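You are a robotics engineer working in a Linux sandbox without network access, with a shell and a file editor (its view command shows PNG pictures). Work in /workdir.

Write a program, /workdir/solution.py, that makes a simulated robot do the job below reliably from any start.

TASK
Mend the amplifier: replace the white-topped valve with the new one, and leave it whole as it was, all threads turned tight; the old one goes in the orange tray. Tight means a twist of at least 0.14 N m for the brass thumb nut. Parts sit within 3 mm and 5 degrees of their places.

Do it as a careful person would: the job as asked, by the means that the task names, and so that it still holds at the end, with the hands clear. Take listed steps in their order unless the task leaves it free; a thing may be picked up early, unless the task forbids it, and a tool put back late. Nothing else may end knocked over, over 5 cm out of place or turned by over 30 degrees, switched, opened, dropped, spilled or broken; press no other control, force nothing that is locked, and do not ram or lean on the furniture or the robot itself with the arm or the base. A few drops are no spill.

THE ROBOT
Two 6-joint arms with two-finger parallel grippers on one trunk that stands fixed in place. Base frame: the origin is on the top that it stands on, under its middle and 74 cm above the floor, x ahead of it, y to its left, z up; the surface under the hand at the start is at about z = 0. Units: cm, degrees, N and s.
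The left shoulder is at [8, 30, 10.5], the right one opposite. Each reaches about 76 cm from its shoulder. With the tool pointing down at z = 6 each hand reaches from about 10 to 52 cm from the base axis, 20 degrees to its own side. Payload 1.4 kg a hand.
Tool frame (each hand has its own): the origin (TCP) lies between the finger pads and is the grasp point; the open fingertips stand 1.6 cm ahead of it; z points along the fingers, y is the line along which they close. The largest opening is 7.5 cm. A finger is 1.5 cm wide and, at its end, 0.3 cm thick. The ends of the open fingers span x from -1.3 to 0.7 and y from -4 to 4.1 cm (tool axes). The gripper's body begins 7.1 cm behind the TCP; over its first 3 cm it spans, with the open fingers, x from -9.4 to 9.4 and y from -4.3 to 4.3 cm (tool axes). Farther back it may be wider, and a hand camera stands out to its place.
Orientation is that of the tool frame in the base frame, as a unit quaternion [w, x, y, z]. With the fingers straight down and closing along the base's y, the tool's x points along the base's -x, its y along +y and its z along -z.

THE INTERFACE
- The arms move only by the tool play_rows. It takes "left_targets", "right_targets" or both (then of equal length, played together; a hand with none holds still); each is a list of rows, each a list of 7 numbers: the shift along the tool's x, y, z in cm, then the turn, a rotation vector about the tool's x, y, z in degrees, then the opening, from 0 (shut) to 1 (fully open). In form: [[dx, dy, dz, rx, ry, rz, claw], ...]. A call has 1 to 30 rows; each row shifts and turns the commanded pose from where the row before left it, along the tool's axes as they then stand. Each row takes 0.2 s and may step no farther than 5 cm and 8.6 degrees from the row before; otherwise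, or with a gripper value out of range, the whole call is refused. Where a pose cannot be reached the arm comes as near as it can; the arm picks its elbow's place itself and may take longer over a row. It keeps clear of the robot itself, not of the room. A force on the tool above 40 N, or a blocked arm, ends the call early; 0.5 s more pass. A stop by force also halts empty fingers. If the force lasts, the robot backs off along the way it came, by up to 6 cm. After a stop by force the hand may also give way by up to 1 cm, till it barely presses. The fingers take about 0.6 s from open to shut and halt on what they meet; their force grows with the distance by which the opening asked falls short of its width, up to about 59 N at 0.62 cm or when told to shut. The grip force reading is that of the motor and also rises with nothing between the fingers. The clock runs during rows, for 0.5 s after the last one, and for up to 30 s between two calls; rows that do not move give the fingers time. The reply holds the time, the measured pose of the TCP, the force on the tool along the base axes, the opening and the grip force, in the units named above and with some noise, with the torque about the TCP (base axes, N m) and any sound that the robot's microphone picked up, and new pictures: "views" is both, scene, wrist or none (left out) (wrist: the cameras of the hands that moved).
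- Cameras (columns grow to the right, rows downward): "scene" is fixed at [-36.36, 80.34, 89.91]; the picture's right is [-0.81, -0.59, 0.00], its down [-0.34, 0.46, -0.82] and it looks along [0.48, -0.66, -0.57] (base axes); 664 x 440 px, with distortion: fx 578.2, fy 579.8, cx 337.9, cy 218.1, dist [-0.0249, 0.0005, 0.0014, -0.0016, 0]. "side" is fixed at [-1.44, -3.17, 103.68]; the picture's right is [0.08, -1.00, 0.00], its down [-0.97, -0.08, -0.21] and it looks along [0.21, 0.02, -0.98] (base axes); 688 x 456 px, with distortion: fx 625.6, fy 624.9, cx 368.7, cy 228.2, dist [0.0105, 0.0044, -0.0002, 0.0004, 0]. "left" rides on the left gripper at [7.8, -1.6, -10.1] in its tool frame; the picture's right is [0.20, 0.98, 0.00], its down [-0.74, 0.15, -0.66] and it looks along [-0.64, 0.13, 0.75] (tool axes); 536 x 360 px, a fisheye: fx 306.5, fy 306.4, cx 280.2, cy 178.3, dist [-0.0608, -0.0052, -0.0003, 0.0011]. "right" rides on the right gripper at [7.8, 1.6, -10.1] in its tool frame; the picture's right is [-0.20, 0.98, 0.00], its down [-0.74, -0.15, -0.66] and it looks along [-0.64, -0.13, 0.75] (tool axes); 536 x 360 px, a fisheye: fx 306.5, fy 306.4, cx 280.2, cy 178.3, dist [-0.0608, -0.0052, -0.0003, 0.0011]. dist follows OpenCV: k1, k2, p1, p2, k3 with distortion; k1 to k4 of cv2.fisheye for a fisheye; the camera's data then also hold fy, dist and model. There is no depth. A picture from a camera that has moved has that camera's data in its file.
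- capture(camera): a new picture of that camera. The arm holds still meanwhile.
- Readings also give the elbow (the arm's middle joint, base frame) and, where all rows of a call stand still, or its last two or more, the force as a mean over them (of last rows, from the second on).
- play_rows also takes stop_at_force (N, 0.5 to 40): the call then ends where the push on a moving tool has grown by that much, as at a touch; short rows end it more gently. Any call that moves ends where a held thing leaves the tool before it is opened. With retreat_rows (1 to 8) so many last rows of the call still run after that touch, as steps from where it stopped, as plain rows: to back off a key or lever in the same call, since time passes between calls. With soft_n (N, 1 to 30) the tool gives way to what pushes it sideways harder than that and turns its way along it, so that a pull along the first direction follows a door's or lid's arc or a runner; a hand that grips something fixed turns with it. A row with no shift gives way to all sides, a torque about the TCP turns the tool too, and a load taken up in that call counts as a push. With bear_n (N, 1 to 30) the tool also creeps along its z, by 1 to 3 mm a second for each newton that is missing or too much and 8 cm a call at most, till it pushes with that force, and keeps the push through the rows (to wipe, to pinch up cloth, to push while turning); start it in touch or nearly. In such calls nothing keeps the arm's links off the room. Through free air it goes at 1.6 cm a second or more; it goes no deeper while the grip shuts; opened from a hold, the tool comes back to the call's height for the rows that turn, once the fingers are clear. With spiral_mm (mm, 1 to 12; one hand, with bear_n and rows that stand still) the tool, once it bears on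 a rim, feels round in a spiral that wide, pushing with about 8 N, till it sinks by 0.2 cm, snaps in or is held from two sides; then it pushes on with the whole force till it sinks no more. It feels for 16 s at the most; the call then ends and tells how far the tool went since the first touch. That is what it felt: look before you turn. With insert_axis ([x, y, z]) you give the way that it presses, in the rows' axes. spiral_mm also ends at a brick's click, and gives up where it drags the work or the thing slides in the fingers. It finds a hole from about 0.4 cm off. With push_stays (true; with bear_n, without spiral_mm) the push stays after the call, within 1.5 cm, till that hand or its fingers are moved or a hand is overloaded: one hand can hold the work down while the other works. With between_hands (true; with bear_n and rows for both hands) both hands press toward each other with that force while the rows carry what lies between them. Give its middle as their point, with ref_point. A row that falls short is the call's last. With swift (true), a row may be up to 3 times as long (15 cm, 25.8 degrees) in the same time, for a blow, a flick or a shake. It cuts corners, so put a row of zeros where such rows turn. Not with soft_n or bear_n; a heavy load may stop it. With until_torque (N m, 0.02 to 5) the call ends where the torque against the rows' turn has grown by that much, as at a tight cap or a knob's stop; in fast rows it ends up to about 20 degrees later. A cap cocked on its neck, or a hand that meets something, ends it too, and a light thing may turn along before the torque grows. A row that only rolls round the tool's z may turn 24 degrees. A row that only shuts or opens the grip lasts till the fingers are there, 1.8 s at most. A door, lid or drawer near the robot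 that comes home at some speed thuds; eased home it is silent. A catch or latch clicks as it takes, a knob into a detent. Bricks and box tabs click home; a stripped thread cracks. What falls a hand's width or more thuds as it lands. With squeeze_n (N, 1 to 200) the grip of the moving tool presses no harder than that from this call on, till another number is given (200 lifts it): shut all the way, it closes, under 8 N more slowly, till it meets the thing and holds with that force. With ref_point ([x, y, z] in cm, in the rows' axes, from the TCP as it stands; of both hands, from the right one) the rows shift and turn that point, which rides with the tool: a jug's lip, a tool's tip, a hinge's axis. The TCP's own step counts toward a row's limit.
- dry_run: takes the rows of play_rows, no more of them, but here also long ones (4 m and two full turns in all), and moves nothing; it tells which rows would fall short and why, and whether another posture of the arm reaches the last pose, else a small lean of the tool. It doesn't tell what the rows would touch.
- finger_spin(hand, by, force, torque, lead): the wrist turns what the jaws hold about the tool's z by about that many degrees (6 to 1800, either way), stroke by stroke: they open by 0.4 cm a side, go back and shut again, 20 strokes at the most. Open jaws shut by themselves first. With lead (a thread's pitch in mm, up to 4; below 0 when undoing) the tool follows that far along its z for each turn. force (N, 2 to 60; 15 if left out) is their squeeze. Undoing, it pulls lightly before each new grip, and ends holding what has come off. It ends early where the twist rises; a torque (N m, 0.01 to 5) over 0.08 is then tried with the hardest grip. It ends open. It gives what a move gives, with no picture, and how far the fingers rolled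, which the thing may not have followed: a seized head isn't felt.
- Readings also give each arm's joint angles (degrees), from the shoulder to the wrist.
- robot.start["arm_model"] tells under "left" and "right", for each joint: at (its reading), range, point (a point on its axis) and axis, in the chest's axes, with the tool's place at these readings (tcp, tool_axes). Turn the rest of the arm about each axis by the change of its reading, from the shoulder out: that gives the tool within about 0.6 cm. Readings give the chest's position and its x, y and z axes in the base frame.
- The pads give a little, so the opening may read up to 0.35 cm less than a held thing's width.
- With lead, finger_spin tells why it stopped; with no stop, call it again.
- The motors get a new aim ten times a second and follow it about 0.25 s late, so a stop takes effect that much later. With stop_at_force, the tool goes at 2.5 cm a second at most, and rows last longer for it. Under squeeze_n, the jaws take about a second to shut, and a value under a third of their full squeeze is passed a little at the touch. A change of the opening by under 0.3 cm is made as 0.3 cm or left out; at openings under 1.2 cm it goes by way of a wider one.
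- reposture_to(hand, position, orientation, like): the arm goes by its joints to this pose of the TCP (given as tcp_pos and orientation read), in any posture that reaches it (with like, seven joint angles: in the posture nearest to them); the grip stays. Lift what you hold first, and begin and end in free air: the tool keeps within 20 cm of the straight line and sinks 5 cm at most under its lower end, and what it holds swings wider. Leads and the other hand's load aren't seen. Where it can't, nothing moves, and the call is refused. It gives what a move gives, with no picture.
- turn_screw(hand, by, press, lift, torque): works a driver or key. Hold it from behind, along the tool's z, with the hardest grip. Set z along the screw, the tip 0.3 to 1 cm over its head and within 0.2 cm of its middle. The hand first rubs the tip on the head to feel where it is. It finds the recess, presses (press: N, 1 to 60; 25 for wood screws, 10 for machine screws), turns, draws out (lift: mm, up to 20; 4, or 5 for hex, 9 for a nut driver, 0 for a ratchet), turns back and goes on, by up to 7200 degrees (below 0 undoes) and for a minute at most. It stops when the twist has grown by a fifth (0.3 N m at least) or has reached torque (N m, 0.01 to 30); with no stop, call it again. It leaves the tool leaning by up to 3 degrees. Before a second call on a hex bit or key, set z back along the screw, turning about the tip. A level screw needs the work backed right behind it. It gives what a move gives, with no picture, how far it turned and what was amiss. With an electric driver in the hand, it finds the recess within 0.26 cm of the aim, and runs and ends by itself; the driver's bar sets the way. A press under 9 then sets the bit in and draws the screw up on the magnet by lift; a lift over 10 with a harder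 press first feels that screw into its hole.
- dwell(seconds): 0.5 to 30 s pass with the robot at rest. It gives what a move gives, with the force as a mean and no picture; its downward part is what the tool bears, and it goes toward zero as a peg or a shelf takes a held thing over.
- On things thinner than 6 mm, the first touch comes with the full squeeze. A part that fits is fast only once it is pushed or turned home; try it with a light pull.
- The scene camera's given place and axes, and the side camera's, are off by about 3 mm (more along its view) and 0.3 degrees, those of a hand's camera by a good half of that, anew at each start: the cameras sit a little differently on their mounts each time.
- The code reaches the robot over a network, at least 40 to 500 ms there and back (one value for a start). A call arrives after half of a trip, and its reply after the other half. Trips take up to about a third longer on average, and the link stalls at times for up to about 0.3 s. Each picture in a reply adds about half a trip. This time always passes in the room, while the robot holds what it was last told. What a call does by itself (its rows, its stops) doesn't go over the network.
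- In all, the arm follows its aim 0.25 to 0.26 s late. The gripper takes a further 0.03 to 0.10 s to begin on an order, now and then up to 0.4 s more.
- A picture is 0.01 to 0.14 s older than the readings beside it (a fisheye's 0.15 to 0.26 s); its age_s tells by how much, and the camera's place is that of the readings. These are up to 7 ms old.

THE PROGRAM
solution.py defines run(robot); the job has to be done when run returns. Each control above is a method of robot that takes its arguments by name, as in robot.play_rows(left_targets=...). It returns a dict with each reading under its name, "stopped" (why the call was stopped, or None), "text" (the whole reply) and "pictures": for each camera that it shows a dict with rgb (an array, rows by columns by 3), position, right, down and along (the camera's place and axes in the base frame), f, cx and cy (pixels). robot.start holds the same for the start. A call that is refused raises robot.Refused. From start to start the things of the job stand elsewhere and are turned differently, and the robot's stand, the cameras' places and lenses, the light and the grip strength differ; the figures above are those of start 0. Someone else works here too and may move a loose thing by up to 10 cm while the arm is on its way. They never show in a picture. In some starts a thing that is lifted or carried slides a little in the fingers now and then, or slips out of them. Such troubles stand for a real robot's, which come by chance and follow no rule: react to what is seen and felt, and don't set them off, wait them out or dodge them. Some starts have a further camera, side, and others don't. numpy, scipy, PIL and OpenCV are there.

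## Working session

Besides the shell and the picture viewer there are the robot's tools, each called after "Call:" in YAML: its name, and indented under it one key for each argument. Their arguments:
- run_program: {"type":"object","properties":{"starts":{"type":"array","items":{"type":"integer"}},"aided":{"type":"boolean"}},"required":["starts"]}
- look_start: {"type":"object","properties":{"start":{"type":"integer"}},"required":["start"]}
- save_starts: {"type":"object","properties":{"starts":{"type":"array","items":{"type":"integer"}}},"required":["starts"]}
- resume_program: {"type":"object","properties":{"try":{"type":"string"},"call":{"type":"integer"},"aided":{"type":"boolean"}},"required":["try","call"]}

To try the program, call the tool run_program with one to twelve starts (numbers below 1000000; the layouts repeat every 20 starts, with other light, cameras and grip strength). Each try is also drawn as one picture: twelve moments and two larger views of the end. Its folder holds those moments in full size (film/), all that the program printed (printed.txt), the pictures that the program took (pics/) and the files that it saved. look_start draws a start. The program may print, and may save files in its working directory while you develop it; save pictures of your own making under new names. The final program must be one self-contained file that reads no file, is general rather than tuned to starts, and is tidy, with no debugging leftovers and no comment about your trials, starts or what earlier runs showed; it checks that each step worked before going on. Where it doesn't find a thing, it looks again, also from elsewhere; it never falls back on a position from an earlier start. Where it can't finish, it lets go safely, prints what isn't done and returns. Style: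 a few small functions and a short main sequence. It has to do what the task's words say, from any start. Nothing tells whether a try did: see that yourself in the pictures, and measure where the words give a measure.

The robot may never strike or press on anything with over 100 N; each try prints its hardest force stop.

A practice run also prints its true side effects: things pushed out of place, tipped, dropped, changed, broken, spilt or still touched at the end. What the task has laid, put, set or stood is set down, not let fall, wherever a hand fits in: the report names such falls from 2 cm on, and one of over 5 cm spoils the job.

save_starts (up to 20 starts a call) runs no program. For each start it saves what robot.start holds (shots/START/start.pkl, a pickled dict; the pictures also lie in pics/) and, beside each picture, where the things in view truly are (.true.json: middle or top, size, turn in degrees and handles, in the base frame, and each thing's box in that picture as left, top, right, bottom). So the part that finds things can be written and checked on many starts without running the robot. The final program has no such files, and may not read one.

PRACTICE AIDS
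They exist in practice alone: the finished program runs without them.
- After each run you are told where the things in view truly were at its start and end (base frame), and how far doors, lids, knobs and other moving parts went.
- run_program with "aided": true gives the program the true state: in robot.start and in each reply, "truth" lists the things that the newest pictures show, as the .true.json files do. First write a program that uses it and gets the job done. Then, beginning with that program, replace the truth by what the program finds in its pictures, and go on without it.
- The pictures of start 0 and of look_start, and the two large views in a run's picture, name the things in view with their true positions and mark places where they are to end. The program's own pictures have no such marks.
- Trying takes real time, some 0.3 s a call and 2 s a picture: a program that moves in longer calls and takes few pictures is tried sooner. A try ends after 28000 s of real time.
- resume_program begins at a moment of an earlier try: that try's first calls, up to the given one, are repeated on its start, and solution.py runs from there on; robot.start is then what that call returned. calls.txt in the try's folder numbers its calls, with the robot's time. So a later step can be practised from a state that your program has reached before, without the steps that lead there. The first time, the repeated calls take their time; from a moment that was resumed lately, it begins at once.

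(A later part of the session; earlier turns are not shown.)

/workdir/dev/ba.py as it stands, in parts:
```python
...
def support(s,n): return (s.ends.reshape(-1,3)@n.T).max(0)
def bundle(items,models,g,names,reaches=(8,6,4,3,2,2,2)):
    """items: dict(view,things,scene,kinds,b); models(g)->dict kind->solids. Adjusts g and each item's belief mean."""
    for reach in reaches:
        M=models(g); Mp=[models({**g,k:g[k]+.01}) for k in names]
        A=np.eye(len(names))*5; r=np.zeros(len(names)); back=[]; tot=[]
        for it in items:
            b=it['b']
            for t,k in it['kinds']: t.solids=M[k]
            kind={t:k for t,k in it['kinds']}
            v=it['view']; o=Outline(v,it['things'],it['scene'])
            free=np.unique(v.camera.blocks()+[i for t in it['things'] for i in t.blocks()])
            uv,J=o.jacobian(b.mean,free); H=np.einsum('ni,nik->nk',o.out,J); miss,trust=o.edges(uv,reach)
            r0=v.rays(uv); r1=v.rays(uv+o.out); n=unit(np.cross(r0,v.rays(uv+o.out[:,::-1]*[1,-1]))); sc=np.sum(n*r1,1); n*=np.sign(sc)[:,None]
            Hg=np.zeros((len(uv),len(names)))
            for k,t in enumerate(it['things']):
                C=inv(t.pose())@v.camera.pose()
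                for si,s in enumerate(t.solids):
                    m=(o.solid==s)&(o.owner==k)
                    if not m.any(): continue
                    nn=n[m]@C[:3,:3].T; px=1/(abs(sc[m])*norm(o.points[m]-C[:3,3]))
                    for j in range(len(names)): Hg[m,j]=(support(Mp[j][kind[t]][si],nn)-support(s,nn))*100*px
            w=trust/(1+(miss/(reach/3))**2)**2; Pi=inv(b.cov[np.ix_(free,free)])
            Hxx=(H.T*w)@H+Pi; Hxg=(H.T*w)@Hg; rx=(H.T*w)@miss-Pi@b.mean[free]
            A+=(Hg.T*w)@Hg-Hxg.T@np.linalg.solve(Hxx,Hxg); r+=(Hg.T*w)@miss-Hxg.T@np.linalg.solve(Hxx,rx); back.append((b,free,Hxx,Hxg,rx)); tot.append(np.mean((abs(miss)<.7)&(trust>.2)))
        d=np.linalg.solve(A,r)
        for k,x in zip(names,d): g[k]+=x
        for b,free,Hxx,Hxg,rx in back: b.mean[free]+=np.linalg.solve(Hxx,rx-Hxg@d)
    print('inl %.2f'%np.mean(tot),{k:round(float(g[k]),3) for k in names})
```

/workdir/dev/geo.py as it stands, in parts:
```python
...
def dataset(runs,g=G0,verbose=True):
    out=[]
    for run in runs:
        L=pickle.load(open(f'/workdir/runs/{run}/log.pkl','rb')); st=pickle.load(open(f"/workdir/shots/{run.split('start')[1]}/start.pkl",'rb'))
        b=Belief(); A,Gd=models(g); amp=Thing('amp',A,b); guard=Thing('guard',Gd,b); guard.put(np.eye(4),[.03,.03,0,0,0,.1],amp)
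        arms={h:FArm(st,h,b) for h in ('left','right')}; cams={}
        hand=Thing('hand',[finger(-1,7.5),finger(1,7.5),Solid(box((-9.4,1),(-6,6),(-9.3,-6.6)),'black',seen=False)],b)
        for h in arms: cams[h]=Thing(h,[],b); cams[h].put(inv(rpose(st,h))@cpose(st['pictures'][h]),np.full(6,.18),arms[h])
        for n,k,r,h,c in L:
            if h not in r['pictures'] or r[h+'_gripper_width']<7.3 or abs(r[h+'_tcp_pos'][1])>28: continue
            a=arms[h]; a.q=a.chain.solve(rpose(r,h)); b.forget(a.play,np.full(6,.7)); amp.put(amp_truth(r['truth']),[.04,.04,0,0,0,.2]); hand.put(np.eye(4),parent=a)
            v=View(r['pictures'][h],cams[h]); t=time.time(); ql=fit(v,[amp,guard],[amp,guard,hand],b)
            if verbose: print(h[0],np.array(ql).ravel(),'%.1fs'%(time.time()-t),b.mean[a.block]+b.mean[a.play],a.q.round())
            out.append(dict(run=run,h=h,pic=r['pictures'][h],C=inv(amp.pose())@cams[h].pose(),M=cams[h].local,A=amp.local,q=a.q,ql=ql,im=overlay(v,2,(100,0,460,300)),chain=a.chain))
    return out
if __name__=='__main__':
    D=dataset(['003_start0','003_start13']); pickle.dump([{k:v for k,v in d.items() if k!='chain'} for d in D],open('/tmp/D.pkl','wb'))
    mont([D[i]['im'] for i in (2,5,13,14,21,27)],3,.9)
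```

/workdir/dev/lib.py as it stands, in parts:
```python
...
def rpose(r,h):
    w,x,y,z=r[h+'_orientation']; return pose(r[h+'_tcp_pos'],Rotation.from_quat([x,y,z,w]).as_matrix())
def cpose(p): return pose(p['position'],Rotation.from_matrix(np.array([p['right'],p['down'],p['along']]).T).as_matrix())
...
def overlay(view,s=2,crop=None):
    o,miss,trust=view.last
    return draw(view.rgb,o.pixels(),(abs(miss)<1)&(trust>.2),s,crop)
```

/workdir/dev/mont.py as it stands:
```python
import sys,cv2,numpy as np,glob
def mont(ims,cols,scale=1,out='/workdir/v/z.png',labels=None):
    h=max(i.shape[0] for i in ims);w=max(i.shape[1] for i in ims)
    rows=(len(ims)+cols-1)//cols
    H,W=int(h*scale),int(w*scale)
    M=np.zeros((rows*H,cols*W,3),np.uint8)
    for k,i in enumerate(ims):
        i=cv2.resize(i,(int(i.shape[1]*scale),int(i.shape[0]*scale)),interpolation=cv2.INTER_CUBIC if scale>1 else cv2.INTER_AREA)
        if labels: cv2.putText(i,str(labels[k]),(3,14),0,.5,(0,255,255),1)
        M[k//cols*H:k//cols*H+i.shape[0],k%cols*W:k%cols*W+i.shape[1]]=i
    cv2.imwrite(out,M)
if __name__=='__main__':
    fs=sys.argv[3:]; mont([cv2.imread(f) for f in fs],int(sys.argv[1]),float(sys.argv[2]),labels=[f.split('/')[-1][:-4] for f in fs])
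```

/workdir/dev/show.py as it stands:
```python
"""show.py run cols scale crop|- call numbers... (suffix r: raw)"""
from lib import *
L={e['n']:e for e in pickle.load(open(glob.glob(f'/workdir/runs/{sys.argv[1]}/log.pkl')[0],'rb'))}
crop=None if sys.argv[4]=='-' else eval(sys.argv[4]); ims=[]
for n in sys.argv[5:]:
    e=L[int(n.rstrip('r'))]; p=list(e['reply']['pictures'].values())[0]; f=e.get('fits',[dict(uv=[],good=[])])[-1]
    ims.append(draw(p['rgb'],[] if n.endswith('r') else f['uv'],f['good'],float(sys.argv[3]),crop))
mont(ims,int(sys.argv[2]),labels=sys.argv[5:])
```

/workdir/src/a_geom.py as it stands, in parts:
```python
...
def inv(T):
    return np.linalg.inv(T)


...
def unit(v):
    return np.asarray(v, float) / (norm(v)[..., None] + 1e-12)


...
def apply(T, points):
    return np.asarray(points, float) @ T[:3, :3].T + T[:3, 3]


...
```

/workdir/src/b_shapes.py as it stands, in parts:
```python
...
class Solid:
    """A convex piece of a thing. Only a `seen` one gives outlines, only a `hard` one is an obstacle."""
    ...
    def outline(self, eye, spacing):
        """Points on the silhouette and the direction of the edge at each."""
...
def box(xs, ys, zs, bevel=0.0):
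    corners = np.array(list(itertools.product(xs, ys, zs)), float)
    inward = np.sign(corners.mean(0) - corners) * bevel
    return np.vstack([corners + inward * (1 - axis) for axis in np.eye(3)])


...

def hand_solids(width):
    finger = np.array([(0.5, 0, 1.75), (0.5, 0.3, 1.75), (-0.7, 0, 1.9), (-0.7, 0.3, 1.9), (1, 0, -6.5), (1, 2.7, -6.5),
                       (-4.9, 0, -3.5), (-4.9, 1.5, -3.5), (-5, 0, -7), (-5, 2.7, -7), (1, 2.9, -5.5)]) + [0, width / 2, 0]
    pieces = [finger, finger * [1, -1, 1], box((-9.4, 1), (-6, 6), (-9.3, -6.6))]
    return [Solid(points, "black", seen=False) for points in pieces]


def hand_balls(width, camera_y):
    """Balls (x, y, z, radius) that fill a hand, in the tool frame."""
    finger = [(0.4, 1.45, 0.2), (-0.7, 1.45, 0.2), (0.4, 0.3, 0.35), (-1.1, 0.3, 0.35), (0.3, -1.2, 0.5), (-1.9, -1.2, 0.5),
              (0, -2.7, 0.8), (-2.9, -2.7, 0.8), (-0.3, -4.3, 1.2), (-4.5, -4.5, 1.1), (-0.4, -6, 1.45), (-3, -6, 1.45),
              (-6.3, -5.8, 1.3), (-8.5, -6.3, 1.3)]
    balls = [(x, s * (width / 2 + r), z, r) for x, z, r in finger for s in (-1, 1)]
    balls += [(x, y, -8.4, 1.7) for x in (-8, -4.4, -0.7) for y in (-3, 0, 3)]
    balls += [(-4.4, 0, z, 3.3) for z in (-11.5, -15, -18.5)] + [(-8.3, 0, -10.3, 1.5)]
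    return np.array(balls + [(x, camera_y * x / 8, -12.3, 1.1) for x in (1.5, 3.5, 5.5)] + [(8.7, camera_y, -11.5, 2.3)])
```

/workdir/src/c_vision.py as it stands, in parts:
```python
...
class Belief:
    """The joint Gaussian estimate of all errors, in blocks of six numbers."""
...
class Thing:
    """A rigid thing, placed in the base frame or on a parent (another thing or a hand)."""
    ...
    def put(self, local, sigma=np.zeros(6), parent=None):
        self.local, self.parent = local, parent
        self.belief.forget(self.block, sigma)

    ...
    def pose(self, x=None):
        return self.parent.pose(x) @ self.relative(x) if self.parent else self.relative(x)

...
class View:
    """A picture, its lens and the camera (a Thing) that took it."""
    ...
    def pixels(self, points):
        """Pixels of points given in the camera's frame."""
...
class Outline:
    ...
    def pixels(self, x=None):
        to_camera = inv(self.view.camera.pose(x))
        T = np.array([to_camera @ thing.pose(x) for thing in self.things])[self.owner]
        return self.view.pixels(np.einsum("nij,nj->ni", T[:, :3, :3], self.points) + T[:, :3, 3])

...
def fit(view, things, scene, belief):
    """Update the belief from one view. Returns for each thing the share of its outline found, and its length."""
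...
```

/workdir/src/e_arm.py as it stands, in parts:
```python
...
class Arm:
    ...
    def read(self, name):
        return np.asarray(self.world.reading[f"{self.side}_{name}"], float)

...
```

View /workdir/v/z.png

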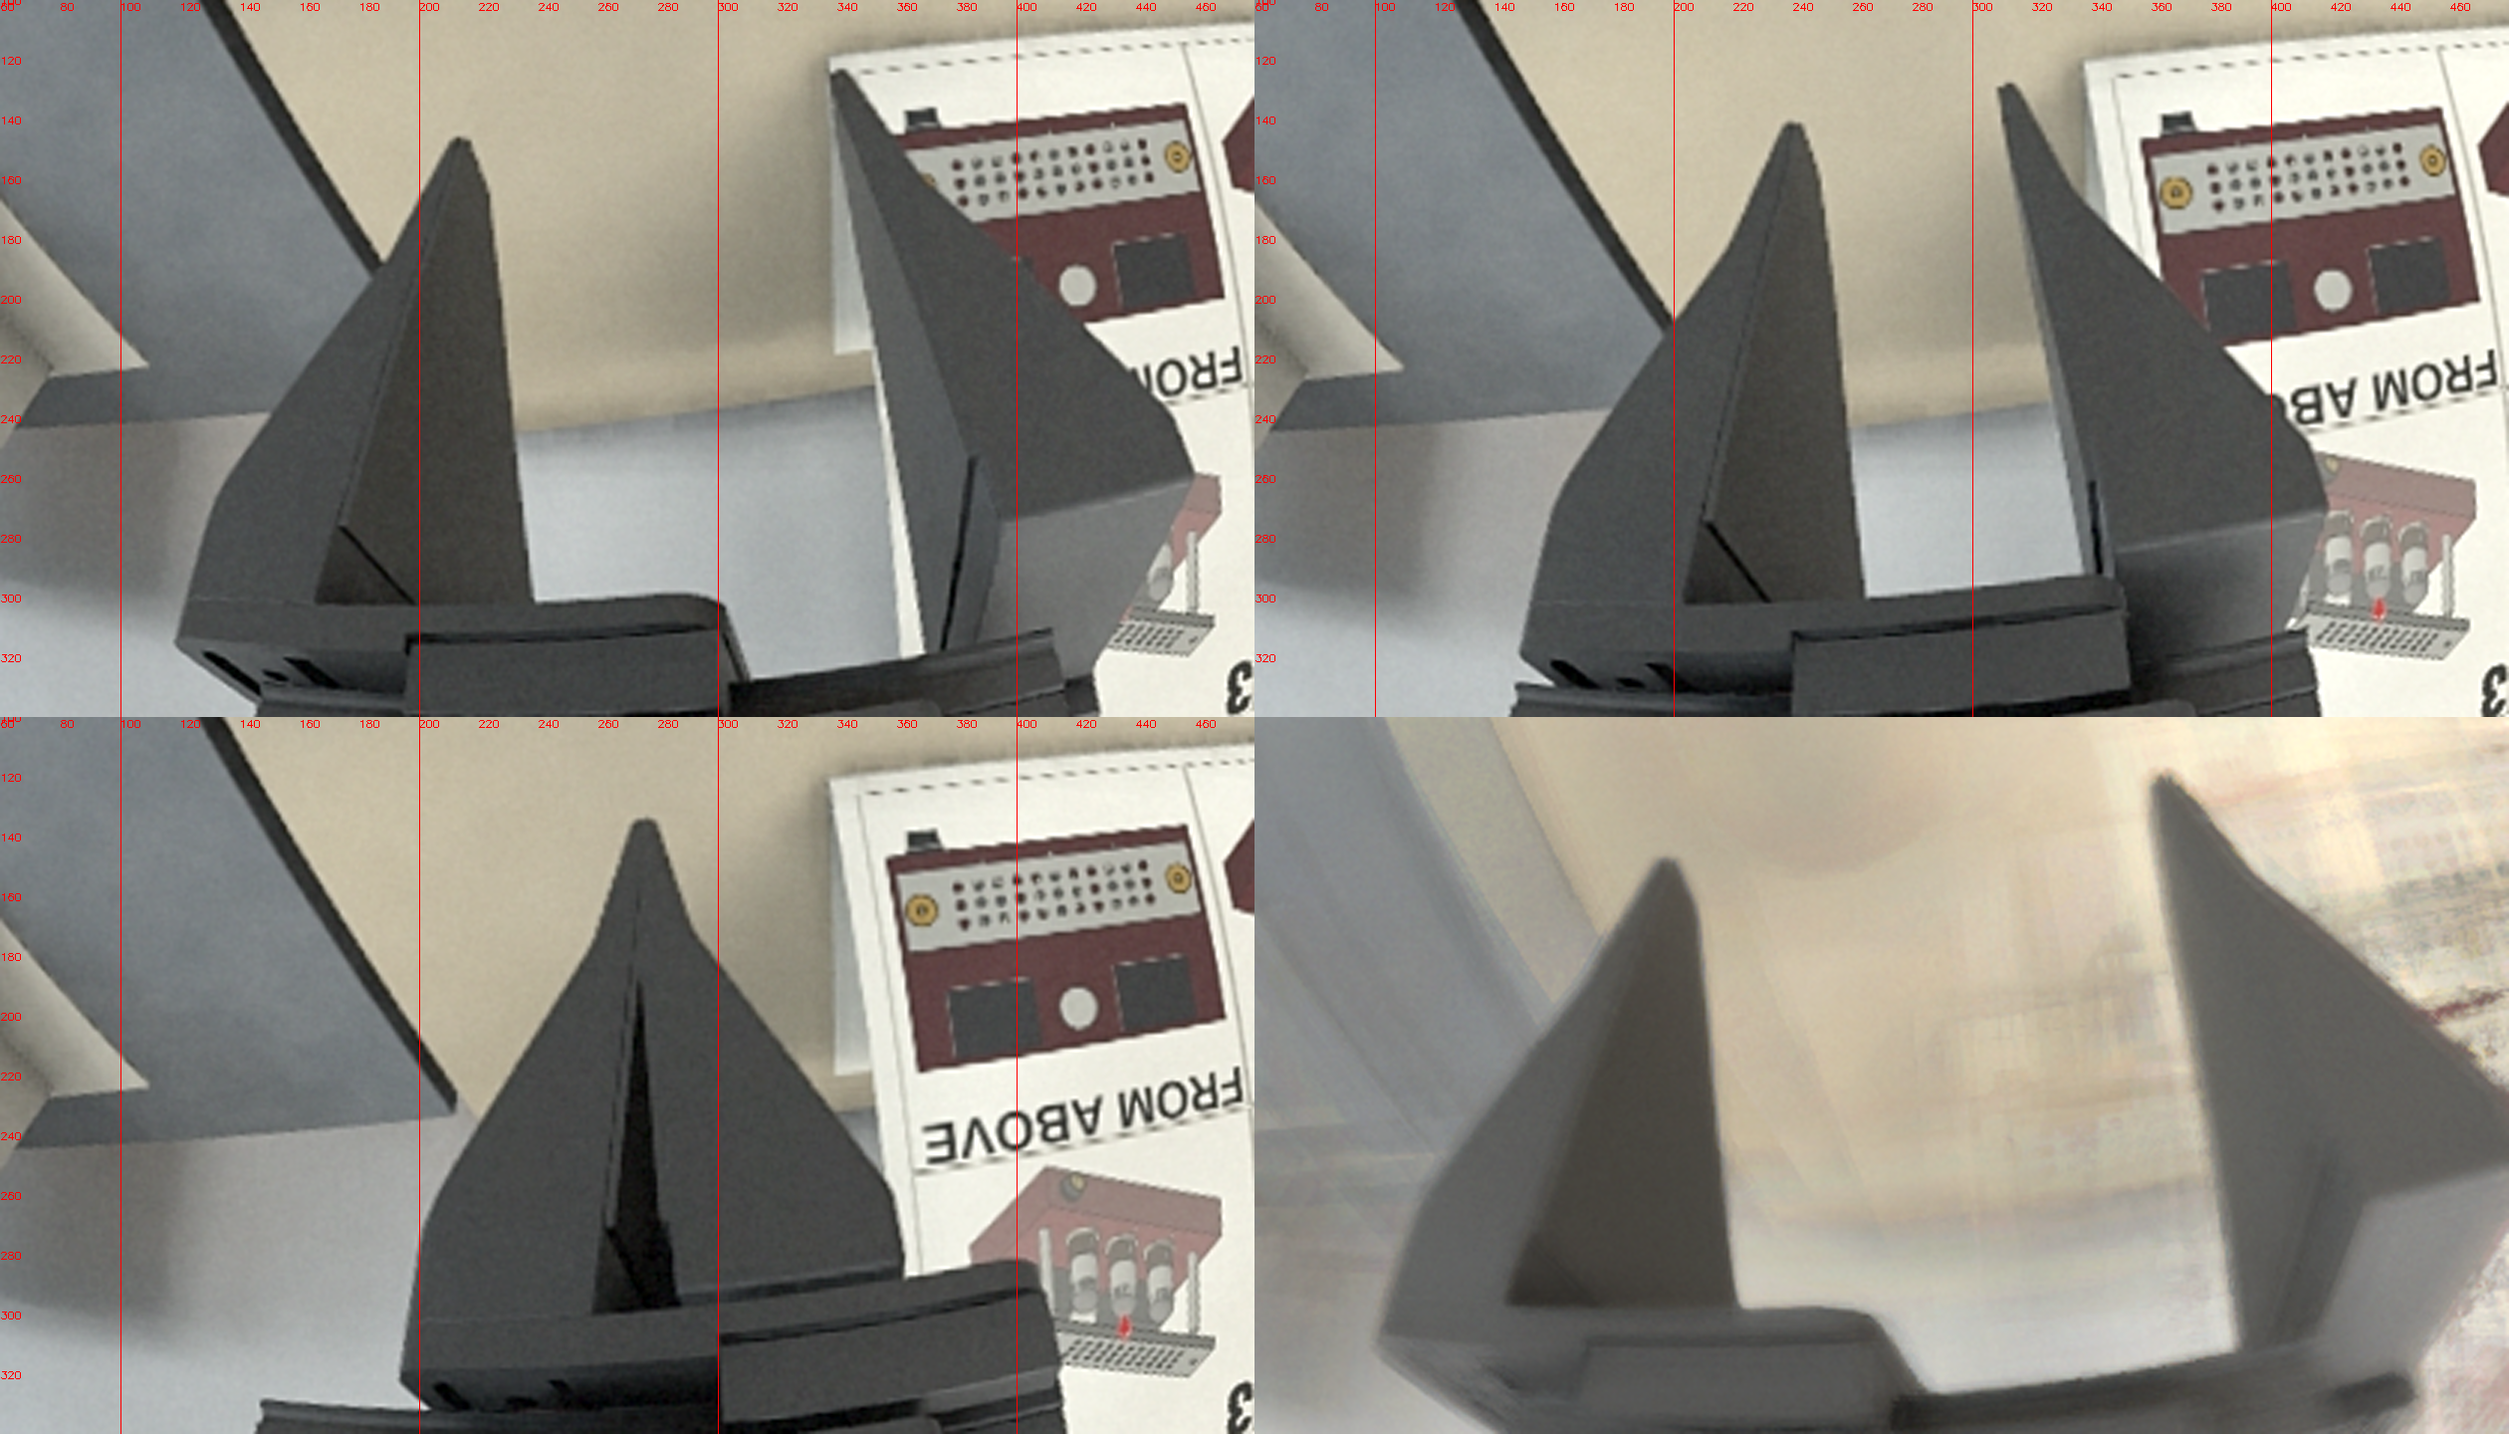

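```bash
cd /workdir/dev; cat > /tmp/t.py <<'E'
import sys; sys.path.insert(0,'/workdir/dev')
from lib import *
from scipy.optimize import least_squares
L=pickle.load(open('/workdir/runs/003_start0/log.pkl','rb'))
r=[r for n,k,r,h,c in L if 'right' in r['pictures']][-2]
C=inv(rpose(r,'right'))@cpose(r['pictures']['right']); v=View(r['pictures']['right'],None)
O={'tipo':[(5.61,-1,212.3,146.7),(5.61,1,342.7,123.3),(3,-1,238.7,141.3),(3,1,313.3,128),(0,-1,272.3,134.7),(0,1,279.7,133.7),(7.5,-1,195.5,147.7),(7.5,1,366.5,119.5)],
'tipi':[(5.61,-1,216.7,146.3),(5.61,1,338.7,124.3),(3,-1,243,141),(3,1,308.7,129)],
'kink':[(5.61,-1,189.3,189.3),(5.61,1,366.7,159),(3,-1,218.3,184),(3,1,335,164),(0,-1,258.3,178.3),(0,1,291.7,171.7),(7.5,1,394,152.5)],
'sh':[(5.61,-1,136.7,259.3),(5.61,1,451.7,237.3),(3,-1,165,260.7),(3,1,412.7,248.3),(0,-1,206.7,260),(0,1,358.3,258.3),(7.5,-1,118.3,257)],
'back':[(5.61,-1,224,165),(3,-1,249.3,160),(7.5,-1,208,165)]}
K=list(O)
def res(x):
    out=[x[:6]*2]
    for i,k in enumerate(K):
        p=x[6+3*i:9+3*i]
        for w,s,u,vv in O[k]: out.append(v.pixels(apply(inv(C@(pose(x[:3],x[3:6]) if w<7 else np.eye(4))),[p[0],s*(p[1]+w/2),p[2]]))-[u-.33,vv-.33])
    return np.concatenate(out)
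s=least_squares(res,np.r_[np.zeros(6),[.5,.1,0]*5]); print(s.x[:6]); print(dict(zip(K,s.x[6:].reshape(-1,3)))); print(s.fun)
E
python3 /tmp/t.py
```

```text
[ 0.34 -0.53  0.37 -1.59 -1.52 -0.91]
{'tipo': array([1.04, 0.06, 0.84]), 'tipi': array([ 1.19, -0.21,  0.6 ]), 'kink': array([ 0.93,  0.58, -1.5 ]), 'sh': array([ 0.18,  2.52, -4.54]), 'back': array([-0.94,  0.36,  2.01])}
[ 0.69 -1.07  0.74 -3.18 -3.04 -1.81 -0.39 -0.94  4.07  1.02  1.78 -0.67  1.61  0.75  3.18  0.07 -1.27  0.6  -1.45 -0.14 -0.85 -1.92 -1.33 -1.1   1.94  0.92  1.89 -1.06 -0.73  0.85 -0.61 -2.31  4.37
  2.61  1.44 -1.42 -0.82  2.64  0.67 -1.24 -0.37  0.85 -0.58 -2.15 -1.36  5.72 -5.42 -1.49 -1.66  4.55 -4.68 -5.07 -5.77  4.6   1.56 -7.39  2.88  3.37  0.48 -1.    0.09  0.08 -0.58  0.97]
```

```bash
cd /workdir/dev; cat >> /tmp/t.py <<'E'
print(C, v.fisheye, v.focal, v.middle, v.dist, r['pictures']['right'].keys())
s0=pickle.load(open('/workdir/shots/0/start.pkl','rb')); print(inv(rpose(s0,'right'))@cpose(s0['pictures']['right']))
for k in K:
  for sg in (-1,1):
    o=[x for x in O[k] if x[1]==sg and x[0]<7]
    if len(o)>1:
        s=least_squares(lambda p:np.concatenate([v.pixels(apply(inv(C),[p[0],sg*(p[1]+w/2),p[2]]))-[u-.33,vv-.33] for w,_,u,vv in o]),[.5,.1,0]); print(k,sg,s.x,s.fun)
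E
python3 /tmp/t.py | tail -22
```

```text
[ 0.34 -0.53  0.37 -1.59 -1.52 -0.91]
{'tipo': array([1.04, 0.06, 0.84]), 'tipi': array([ 1.19, -0.21,  0.6 ]), 'kink': array([ 0.93,  0.58, -1.5 ]), 'sh': array([ 0.18,  2.52, -4.54]), 'back': array([-0.94,  0.36,  2.01])}
[ 0.69 -1.07  0.74 -3.18 -3.04 -1.81 -0.39 -0.94  4.07  1.02  1.78 -0.67  1.61  0.75  3.18  0.07 -1.27  0.6  -1.45 -0.14 -0.85 -1.92 -1.33 -1.1   1.94  0.92  1.89 -1.06 -0.73  0.85 -0.61 -2.31  4.37
  2.61  1.44 -1.42 -0.82  2.64  0.67 -1.24 -0.37  0.85 -0.58 -2.15 -1.36  5.72 -5.42 -1.49 -1.66  4.55 -4.68 -5.07 -5.77  4.6   1.56 -7.39  2.88  3.37  0.48 -1.    0.09  0.08 -0.58  0.97]
[[ -0.2   -0.74  -0.64   7.75]
 [  0.98  -0.15  -0.13   1.55]
 [ -0.    -0.66   0.75 -10.1 ]
 [  0.     0.     0.     1.  ]] True [306.5 306.4] [280.2 178.3] [-0.06 -0.01 -0.    0.  ] dict_keys(['position', 'right', 'down', 'along', 'f', 'cx', 'cy', 'fy', 'dist', 'model', 'age_s', 'rgb'])
[[ -0.2   -0.74  -0.64   7.73]
 [  0.98  -0.15  -0.13   1.51]
 [ -0.    -0.66   0.76 -10.11]
 [  0.     0.     0.     1.  ]]
tipo -1 [0.74 0.27 1.1 ] [-0.32 -0.25  0.45 -0.16 -0.14  0.4 ]
tipo 1 [0.65 0.04 1.26] [-0.03  0.12  0.08 -0.04 -0.05 -0.09]
tipi -1 [0.43 0.23 1.54] [-0.02 -0.11  0.02  0.11]
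tipi 1 [ 0.79 -0.16  1.01] [-0. -0.  0.  0.]
kink -1 [ 0.79  0.73 -1.7 ] [-0.62 -0.09  1.07  0.27 -0.47 -0.17]
kink 1 [ 0.69  0.53 -1.49] [ 1.12  0.17 -1.9   0.57  0.81 -0.75]
sh -1 [ 0.56  2.31 -4.89] [-0.59  2.26  1.03 -0.18 -0.55 -1.84]
sh 1 [ 0.83  2.23 -5.67] [ 0.91  0.98 -1.19 -0.49  0.39 -0.46]
back -1 [-0.71  0.23  1.54] [-0.05 -0.28  0.05  0.27]
```

```bash
cd /workdir/dev; cat > fing.py <<'E'
from ba import *
g=dict(xf=.7,zt=1.2,t0=.16,xb=-.7,zb=1.55,yb=0.05,xf1=.74,t1=.63,zk=-1.6,xb1=-2.9,yb1=0.1,xf2=.8,t2=2.2,xb2=-5.0,yb2=.2)
def models(g,w):
    g=type('G',(),g)
    waist=[(g.xf1,.1,g.zk),(g.xf1,g.t1,g.zk),(g.xb1,g.yb1,g.zk),(g.xb1,.5,g.zk)]
    tip=[(g.xf,0,g.zt),(g.xf,g.t0,g.zt),(g.xb,g.yb,g.zb),(g.xb,.25,g.zb)]
    root=[(g.xf2,.3,-5),(g.xf2,g.t2,-5),(g.xb2,g.yb2,-3.6),(g.xb2,1,-3.6)]
    heel=root+[(1,.3,-7),(1,2.6,-7),(1,2.6,-5.2),(-7,.3,-7),(-7,.3,-4.8),(-7,2.5,-7)]
    S=[Solid((np.array(p)+[0,w/2,0])*[1,s,1],'black',seen=seen) for s in (-1,1) for p,seen in ((tip+waist,True),(waist+root,True),(heel,False))]
    return S+[Solid(box((-9.4,1.2),(-6,6),(-9.3,-6.3)),'black',seen=False)]
items=[];W={}
def add(r,h):
    b=Belief(); cam=Thing('c',[],b); C=inv(rpose(r,h))@cpose(r['pictures'][h]); C[:3,3]=7.76,1.6*np.sign(C[1,3]),-10.11; cam.put(C,np.full(6,.18))
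    w=round(r[h+'_gripper_width']*20)/20; W[w]=1; hand=Thing('h',models(g,w),b); hand.put(np.eye(4))
    v=View(r['pictures'][h],cam); c=b.cov.copy(); fit(v,[hand],[hand],b); b.cov=c
    items.append(dict(b=b,view=v,things=[hand],scene=[hand],kinds=[(hand,w)]))
for i in range(40):
    s=pickle.load(open(f'/workdir/shots/{i}/start.pkl','rb'))
    for h in ('left','right'): add(s,h)
for run in ('003_start0','003_start13'):
    L=pickle.load(open(f'/workdir/runs/{run}/log.pkl','rb'))
    for r in [r for n,k,r,h,c in L if 'right' in r['pictures']][-6:]: add(r,'right')
bundle(items,lambda g:{w:models(g,w) for w in W},g,[k for k in g if k not in('xb',)],(4,3,3,2,2,2))
X=np.array([it['b'].mean[:6] for it in items]); print(X[:80:2].mean(0),X[1:80:2].mean(0),X[:80].std(0)); print(X[80:])
ims=[]
for i in (2,82,84):
    it=items[i]; print(fit(it['view'],it['things'],it['scene'],it['b'])); ims.append(overlay(it['view'],1.6,(70,90,470,340)))
mont(ims,3)
E
time python3 fing.py
```

```text
inl 0.39 {'xf': 0.528, 'zt': 1.617, 't0': 0.323, 'zb': 1.478, 'yb': 0.192, 'xf1': 0.774, 't1': 0.635, 'zk': -1.488, 'xb1': -2.097, 'yb1': -0.492, 'xf2': 0.652, 't2': 2.36, 'xb2': -5.232, 'yb2': 0.484}
[ 0.02  0.01 -0.   -0.03 -0.    0.  ] [ 0.    0.01  0.02 -0.02  0.02  0.01] [0.11 0.08 0.15 0.04 0.03 0.04]
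[[ 0.07 -0.07  0.05  0.01  0.04  0.03]
 [ 0.11 -0.1   0.06  0.03  0.   -0.04]
 [ 0.1  -0.08  0.05  0.01  0.01 -0.01]
 [ 0.09 -0.07  0.06  0.03  0.02  0.01]
 [ 0.09 -0.19 -0.06  0.04 -0.02 -0.03]
 [ 0.08 -0.07 -0.04  0.02  0.04  0.06]
 [-0.15  0.01 -0.01 -0.01 -0.03 -0.01]
 [-0.12  0.01  0.01  0.   -0.05 -0.06]
 [-0.12  0.03  0.01  0.01 -0.04 -0.04]
 [-0.14  0.02  0.02  0.01 -0.05 -0.02]
 [-0.16 -0.11 -0.08  0.04 -0.08 -0.05]
 [-0.14 -0.01 -0.07 -0.03 -0.03 -0.02]]
[(np.float64(0.4970414201183432), np.int64(169))]
[(np.float64(0.3626373626373626), np.int64(182))]
[(np.float64(0.550561797752809), np.int64(89))]
real	0m9.824s
user	0m9.815s
sys	0m0.863s
```

View /workdir/v/z.png

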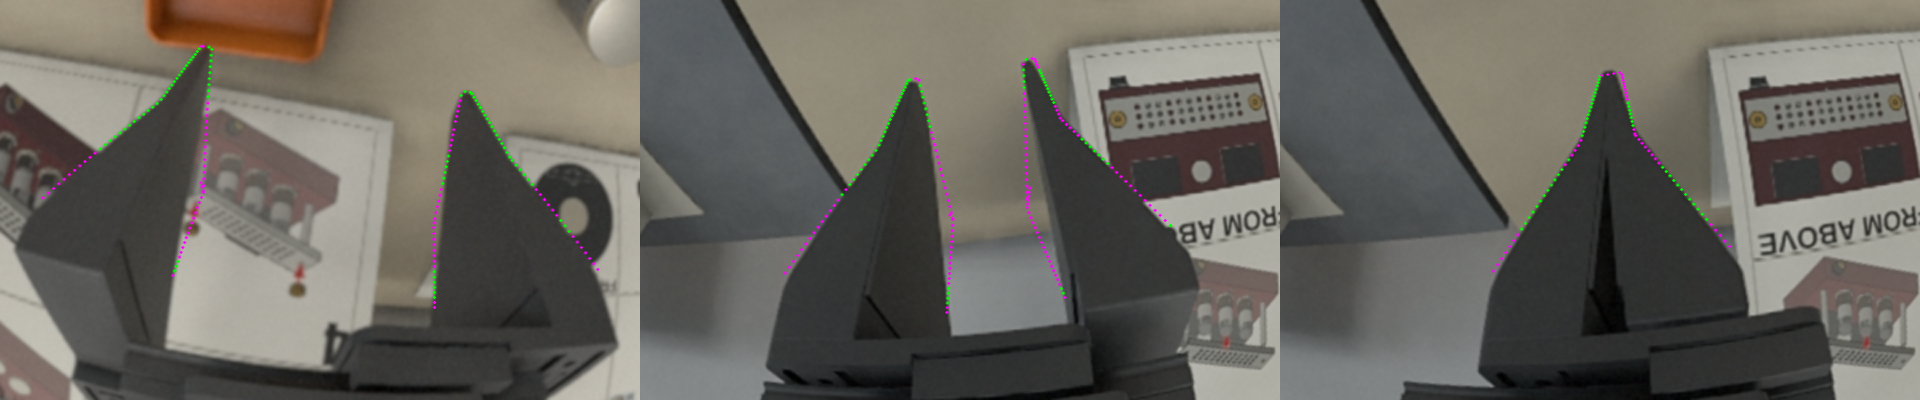

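```bash
cd /workdir/dev; python3 - <<'E'
s=open('ba.py').read()
s=s.replace("for j in range(len(names)): Hg[m,j]=(support(Mp[j][kind[t]][si],nn)-support(s,nn))*100*px",
"""for j in range(len(names)):
                        s2=Mp[j][kind[t]][si]
                        if s2.ends.shape==s.ends.shape and np.allclose(s2.ends,s.ends): continue
                        p2=s2.outline(C[:3,3],.03)[0]; near=cKDTree(unit(p2-C[:3,3])).query(unit(o.points[m]-C[:3,3]))[1]
                        Hg[m,j]=np.clip(np.sum((p2[near]-o.points[m])*nn,1)*100,-2,2)*px""").replace("from lib import *","from lib import *\nfrom scipy.spatial import cKDTree")
open('ba.py','w').write(s)
E
time python3 fing.py
```

```text
inl 0.82 {'xf': 0.547, 'zt': 1.569, 't0': 0.308, 'zb': 1.545, 'yb': 0.004, 'xf1': 0.556, 't1': 0.759, 'zk': -1.081, 'xb1': -2.932, 'yb1': 0.066, 'xf2': 0.556, 't2': 2.377, 'xb2': -5.353, 'yb2': 0.276}
[-0.    0.03 -0.03 -0.02  0.03  0.06] [ 0.03 -0.    0.05 -0.    0.02 -0.02] [0.11 0.09 0.21 0.05 0.04 0.08]
[[ 0.09 -0.09  0.04  0.    0.08  0.11]
 [ 0.1  -0.1   0.02  0.03  0.08  0.12]
 [ 0.09 -0.09 -0.02  0.03  0.1   0.17]
 [ 0.08 -0.1  -0.01  0.01  0.1   0.2 ]
 [ 0.11 -0.25 -0.09  0.09  0.02 -0.  ]
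 [ 0.09 -0.11  0.06  0.06  0.07  0.13]
 [-0.13  0.   -0.08 -0.03 -0.03 -0.06]
 [-0.12  0.   -0.08 -0.01  0.02 -0.04]
 [-0.12  0.01 -0.09 -0.02  0.02 -0.05]
 [-0.13  0.01 -0.11 -0.01 -0.02  0.03]
 [-0.14 -0.17 -0.07  0.07 -0.02  0.01]
 [-0.12  0.   -0.08 -0.03 -0.04 -0.1 ]]
[(np.float64(0.8072289156626506), np.int64(166))]
[(np.float64(0.9027027027027027), np.int64(185))]
[(np.float64(0.7857142857142857), np.int64(84))]
real	0m14.990s
user	0m14.943s
sys	0m0.915s
```

View /workdir/v/z.png

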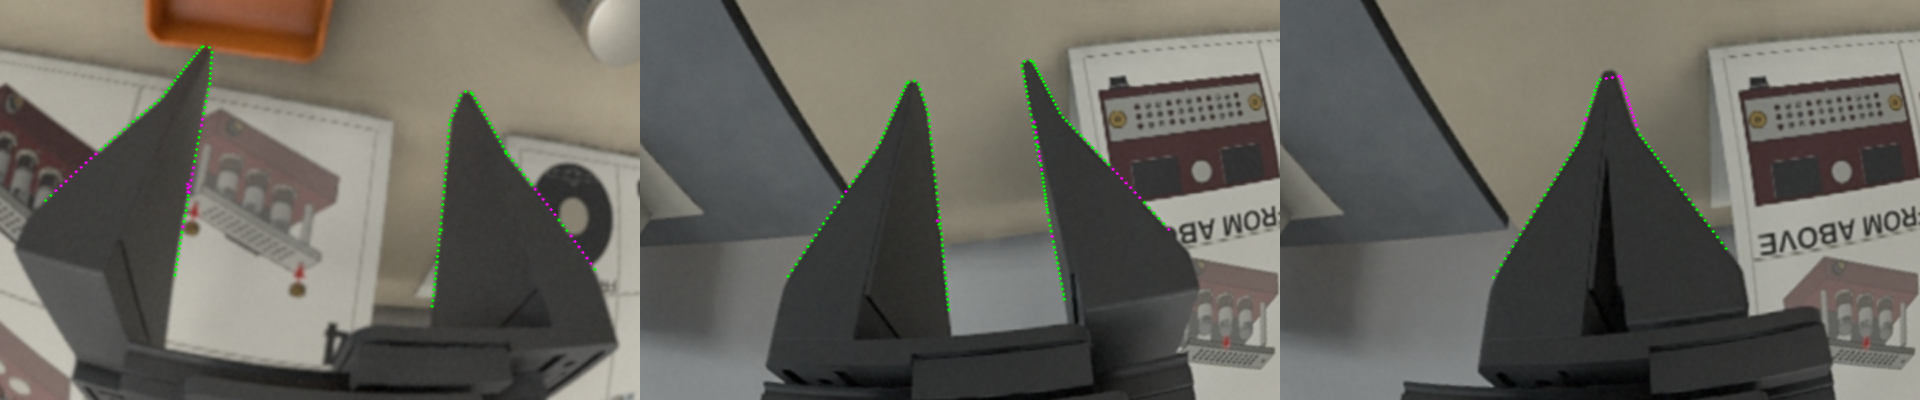

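```bash
cd /workdir; python3 - <<'E'
import re
s=open('src/b_shapes.py').read()
a=s.index('def hand_solids'); b=s.index('def hand_balls')
s=s[:a]+'''def hand_solids(width):
    tip = [(0.55, 0, 1.57), (0.55, 0.31, 1.57), (-0.7, 0, 1.55), (-0.7, 0.25, 1.55)]
    waist = [(0.555, 0.1, -1.08), (0.555, 0.76, -1.08), (-2.93, 0.065, -1.08), (-2.93, 0.5, -1.08)]
    root = [(0.555, 0.3, -5), (0.555, 2.38, -5), (-5.35, 0.275, -3.6), (-5.35, 1, -3.6)]
    heel = [(1, 0.3, -7), (1, 2.7, -7), (1, 2.7, -5.2), (-7, 0.3, -7), (-7, 0.3, -4.8), (-7, 2.5, -7)]
    fingers = [Solid((np.array(points) + [0, width / 2, 0]) * [1, s, 1], "black", seen)
               for points, seen in ((tip + waist, True), (waist + root, True), (root + heel, False)) for s in (-1, 1)]
    return fingers + [Solid(box((-9.4, 1.2), (-6, 6), (-9.3, -6.3)), "black", seen=False)]


'''+s[b:]
open('src/b_shapes.py','w').write(s)
E
cat runs/005_start16/log.txt | cut -c1-260 | head -70; cd dev; python3 show.py '005*' 3 3 180,60,400,240 20r 23r 27r
```

```text
  #6 capture None ['taken']
  #6 look l amplifier 0.46/232 guard 0.98/315 thumb nut 0.75/12 thumb nut 0.00/0
  #8 capture None ['taken']
  #8 look l amplifier 0.75/232 guard 0.97/357 thumb nut 0.70/23 thumb nut 0.55/31
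  #10 capture None ['taken']
  #10 look l amplifier 0.73/270 guard 0.94/330 thumb nut 0.67/27 thumb nut 0.12/8
left [ 0.15 -0.19  0.13 -1.15  0.82  2.55] [-0.41  0.21 -0.1  -0.14  0.02 -0.  ] [-0.03 -0.04 -0.08 -0.03  0.07  0.04]
  #13 capture None ['taken']
  #13 look r amplifier 0.77/219 guard 0.88/392 thumb nut 0.56/9 thumb nut 1.00/10
  #15 capture None ['taken']
  #15 look r amplifier 0.78/223 guard 0.99/354 thumb nut 0.56/27 thumb nut 0.75/36
  #17 capture None ['taken']
  #17 look r amplifier 0.72/212 guard 0.88/360 thumb nut 0.20/5 thumb nut 0.89/38
right [-0.35 -0.35  0.42  0.19  1.86 -1.22] [-0.2   0.46 -0.08 -0.04  0.03 -0.  ] [ 0.2  -0.04 -0.16 -0.02 -0.01 -0.08]
== checkpoint cal call 17 t 33.6
[[  85.37   85.64   85.8    85.76   85.54   85.27   85.1    85.1    85.28   85.56   85.82   85.96   85.92   85.72   85.44   85.19   85.07   85.15]
 [-125.66 -148.35 -171.88  164.38  141.15  118.93   97.94   78.12   59.28   41.18   23.58    6.25  -11.02  -28.43  -46.22  -64.61  -83.84 -104.14]
 [  -4.58  -15.92  -27.69  -23.94  -12.32   -1.21    0.25    0.25    0.25    0.25    0.25    0.25    0.25    0.25    0.25    0.25    0.25    0.25]]
  #19 capture None ['taken']
  #19 look r amplifier 0.67/276 guard 0.93/297 thumb nut 0.56/25 thumb nut 0.66/53
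 #19 t 39 tcp [ 9.64  0.37 19.51] z [-0.12  0.12 -0.99] yaw -42.0 q [45.9  3.5 83.6 83.4 87.8 -2.6] F [-0.8 -2.3  0.3] M [-0.01 -0.09 -0.07] w 4.5 0.1
  #23 capture None ['taken']
  #23 look r amplifier 0.58/267 guard 0.93/166 thumb nut 0.33/6 thumb nut 0.59/58
 #23 t 46 tcp [ 9.74 -0.17 16.95] z [ 0.   -0.01 -1.  ] yaw -40.7 q [46.4 10.3 82.7 87.3 87.9 -3.1] F [-1.  -1.5 -2. ] M [ 0.01 -0.03 -0.01] w 4.5 0.0
  #27 capture None ['taken']
  #27 look r amplifier 0.56/273 guard 0.91/159 thumb nut 0.00/5 thumb nut 0.67/60
 #27 t 53 tcp [ 9.8  -0.12 16.48] z [ 0. -0. -1.] yaw -40.8 q [46.6  9.9 84.2 86.  88.4 -3. ] F [3.9 4.3 3.3] M [-0.04  0.08  0.06] w 4.5 0.1
== checkpoint nut call 27 t 53.2
  #28 finger_spin 104.7 ['fingers rolled: -67.0', 'strokes: 5', 'stopped: the arm has no room for the strokes']
  #29 capture None ['taken']
  #29 look r amplifier 0.73/293 guard 0.90/451 thumb nut 0.62/32 thumb nut 0.38/45
 #29 t 105 tcp [ 9.6  -0.19 16.35] z [ 0.02  0.01 -1.  ] yaw 81.9 q [  54.7   -4.9  100.    84.6   88.9 -117.6] F [3.1 2.2 1.2] M [-0.01  0.16 -0.04] w 1.96 21.5
   truth brass thumb nut [([24.3, 9.3, 15.5], -89.0, 0), ([24.7, -10.1, 15.6], -24.0, 0)]
[ 9.7   0.01 14.77]Traceback (most recent call last):
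  File "/workdir/dev/show.py", line 6, in <module>
    e=L[int(n.rstrip('r'))]; p=list(e['reply']['pictures'].values())[0]; f=e.get('fits',[dict(uv=[],good=[])])[-1]
                               ~~~~~~~~~~~~~~~~~~~~~~~~~~~~~~~~~~~~~^^^
IndexError: list index out of range
```

View /workdir/v/z.png

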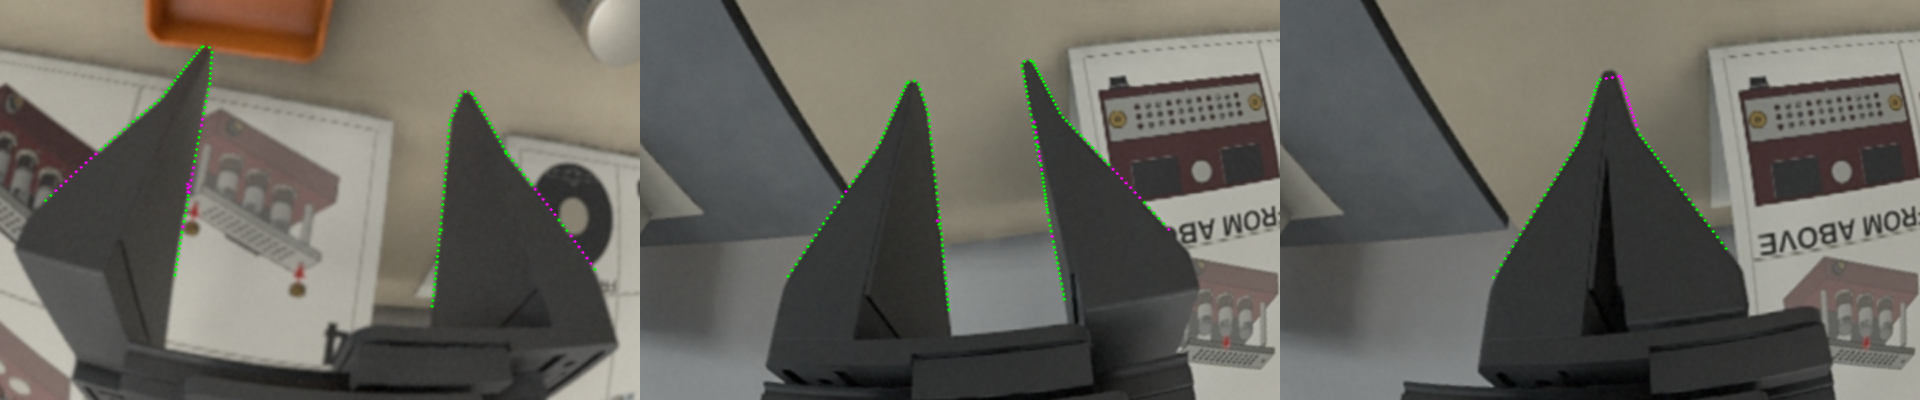

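```bash
cd /workdir/dev; python3 show.py '005*' 3 3 180,30,400,210 19r 27r 29r
```

```text
(no output)
```

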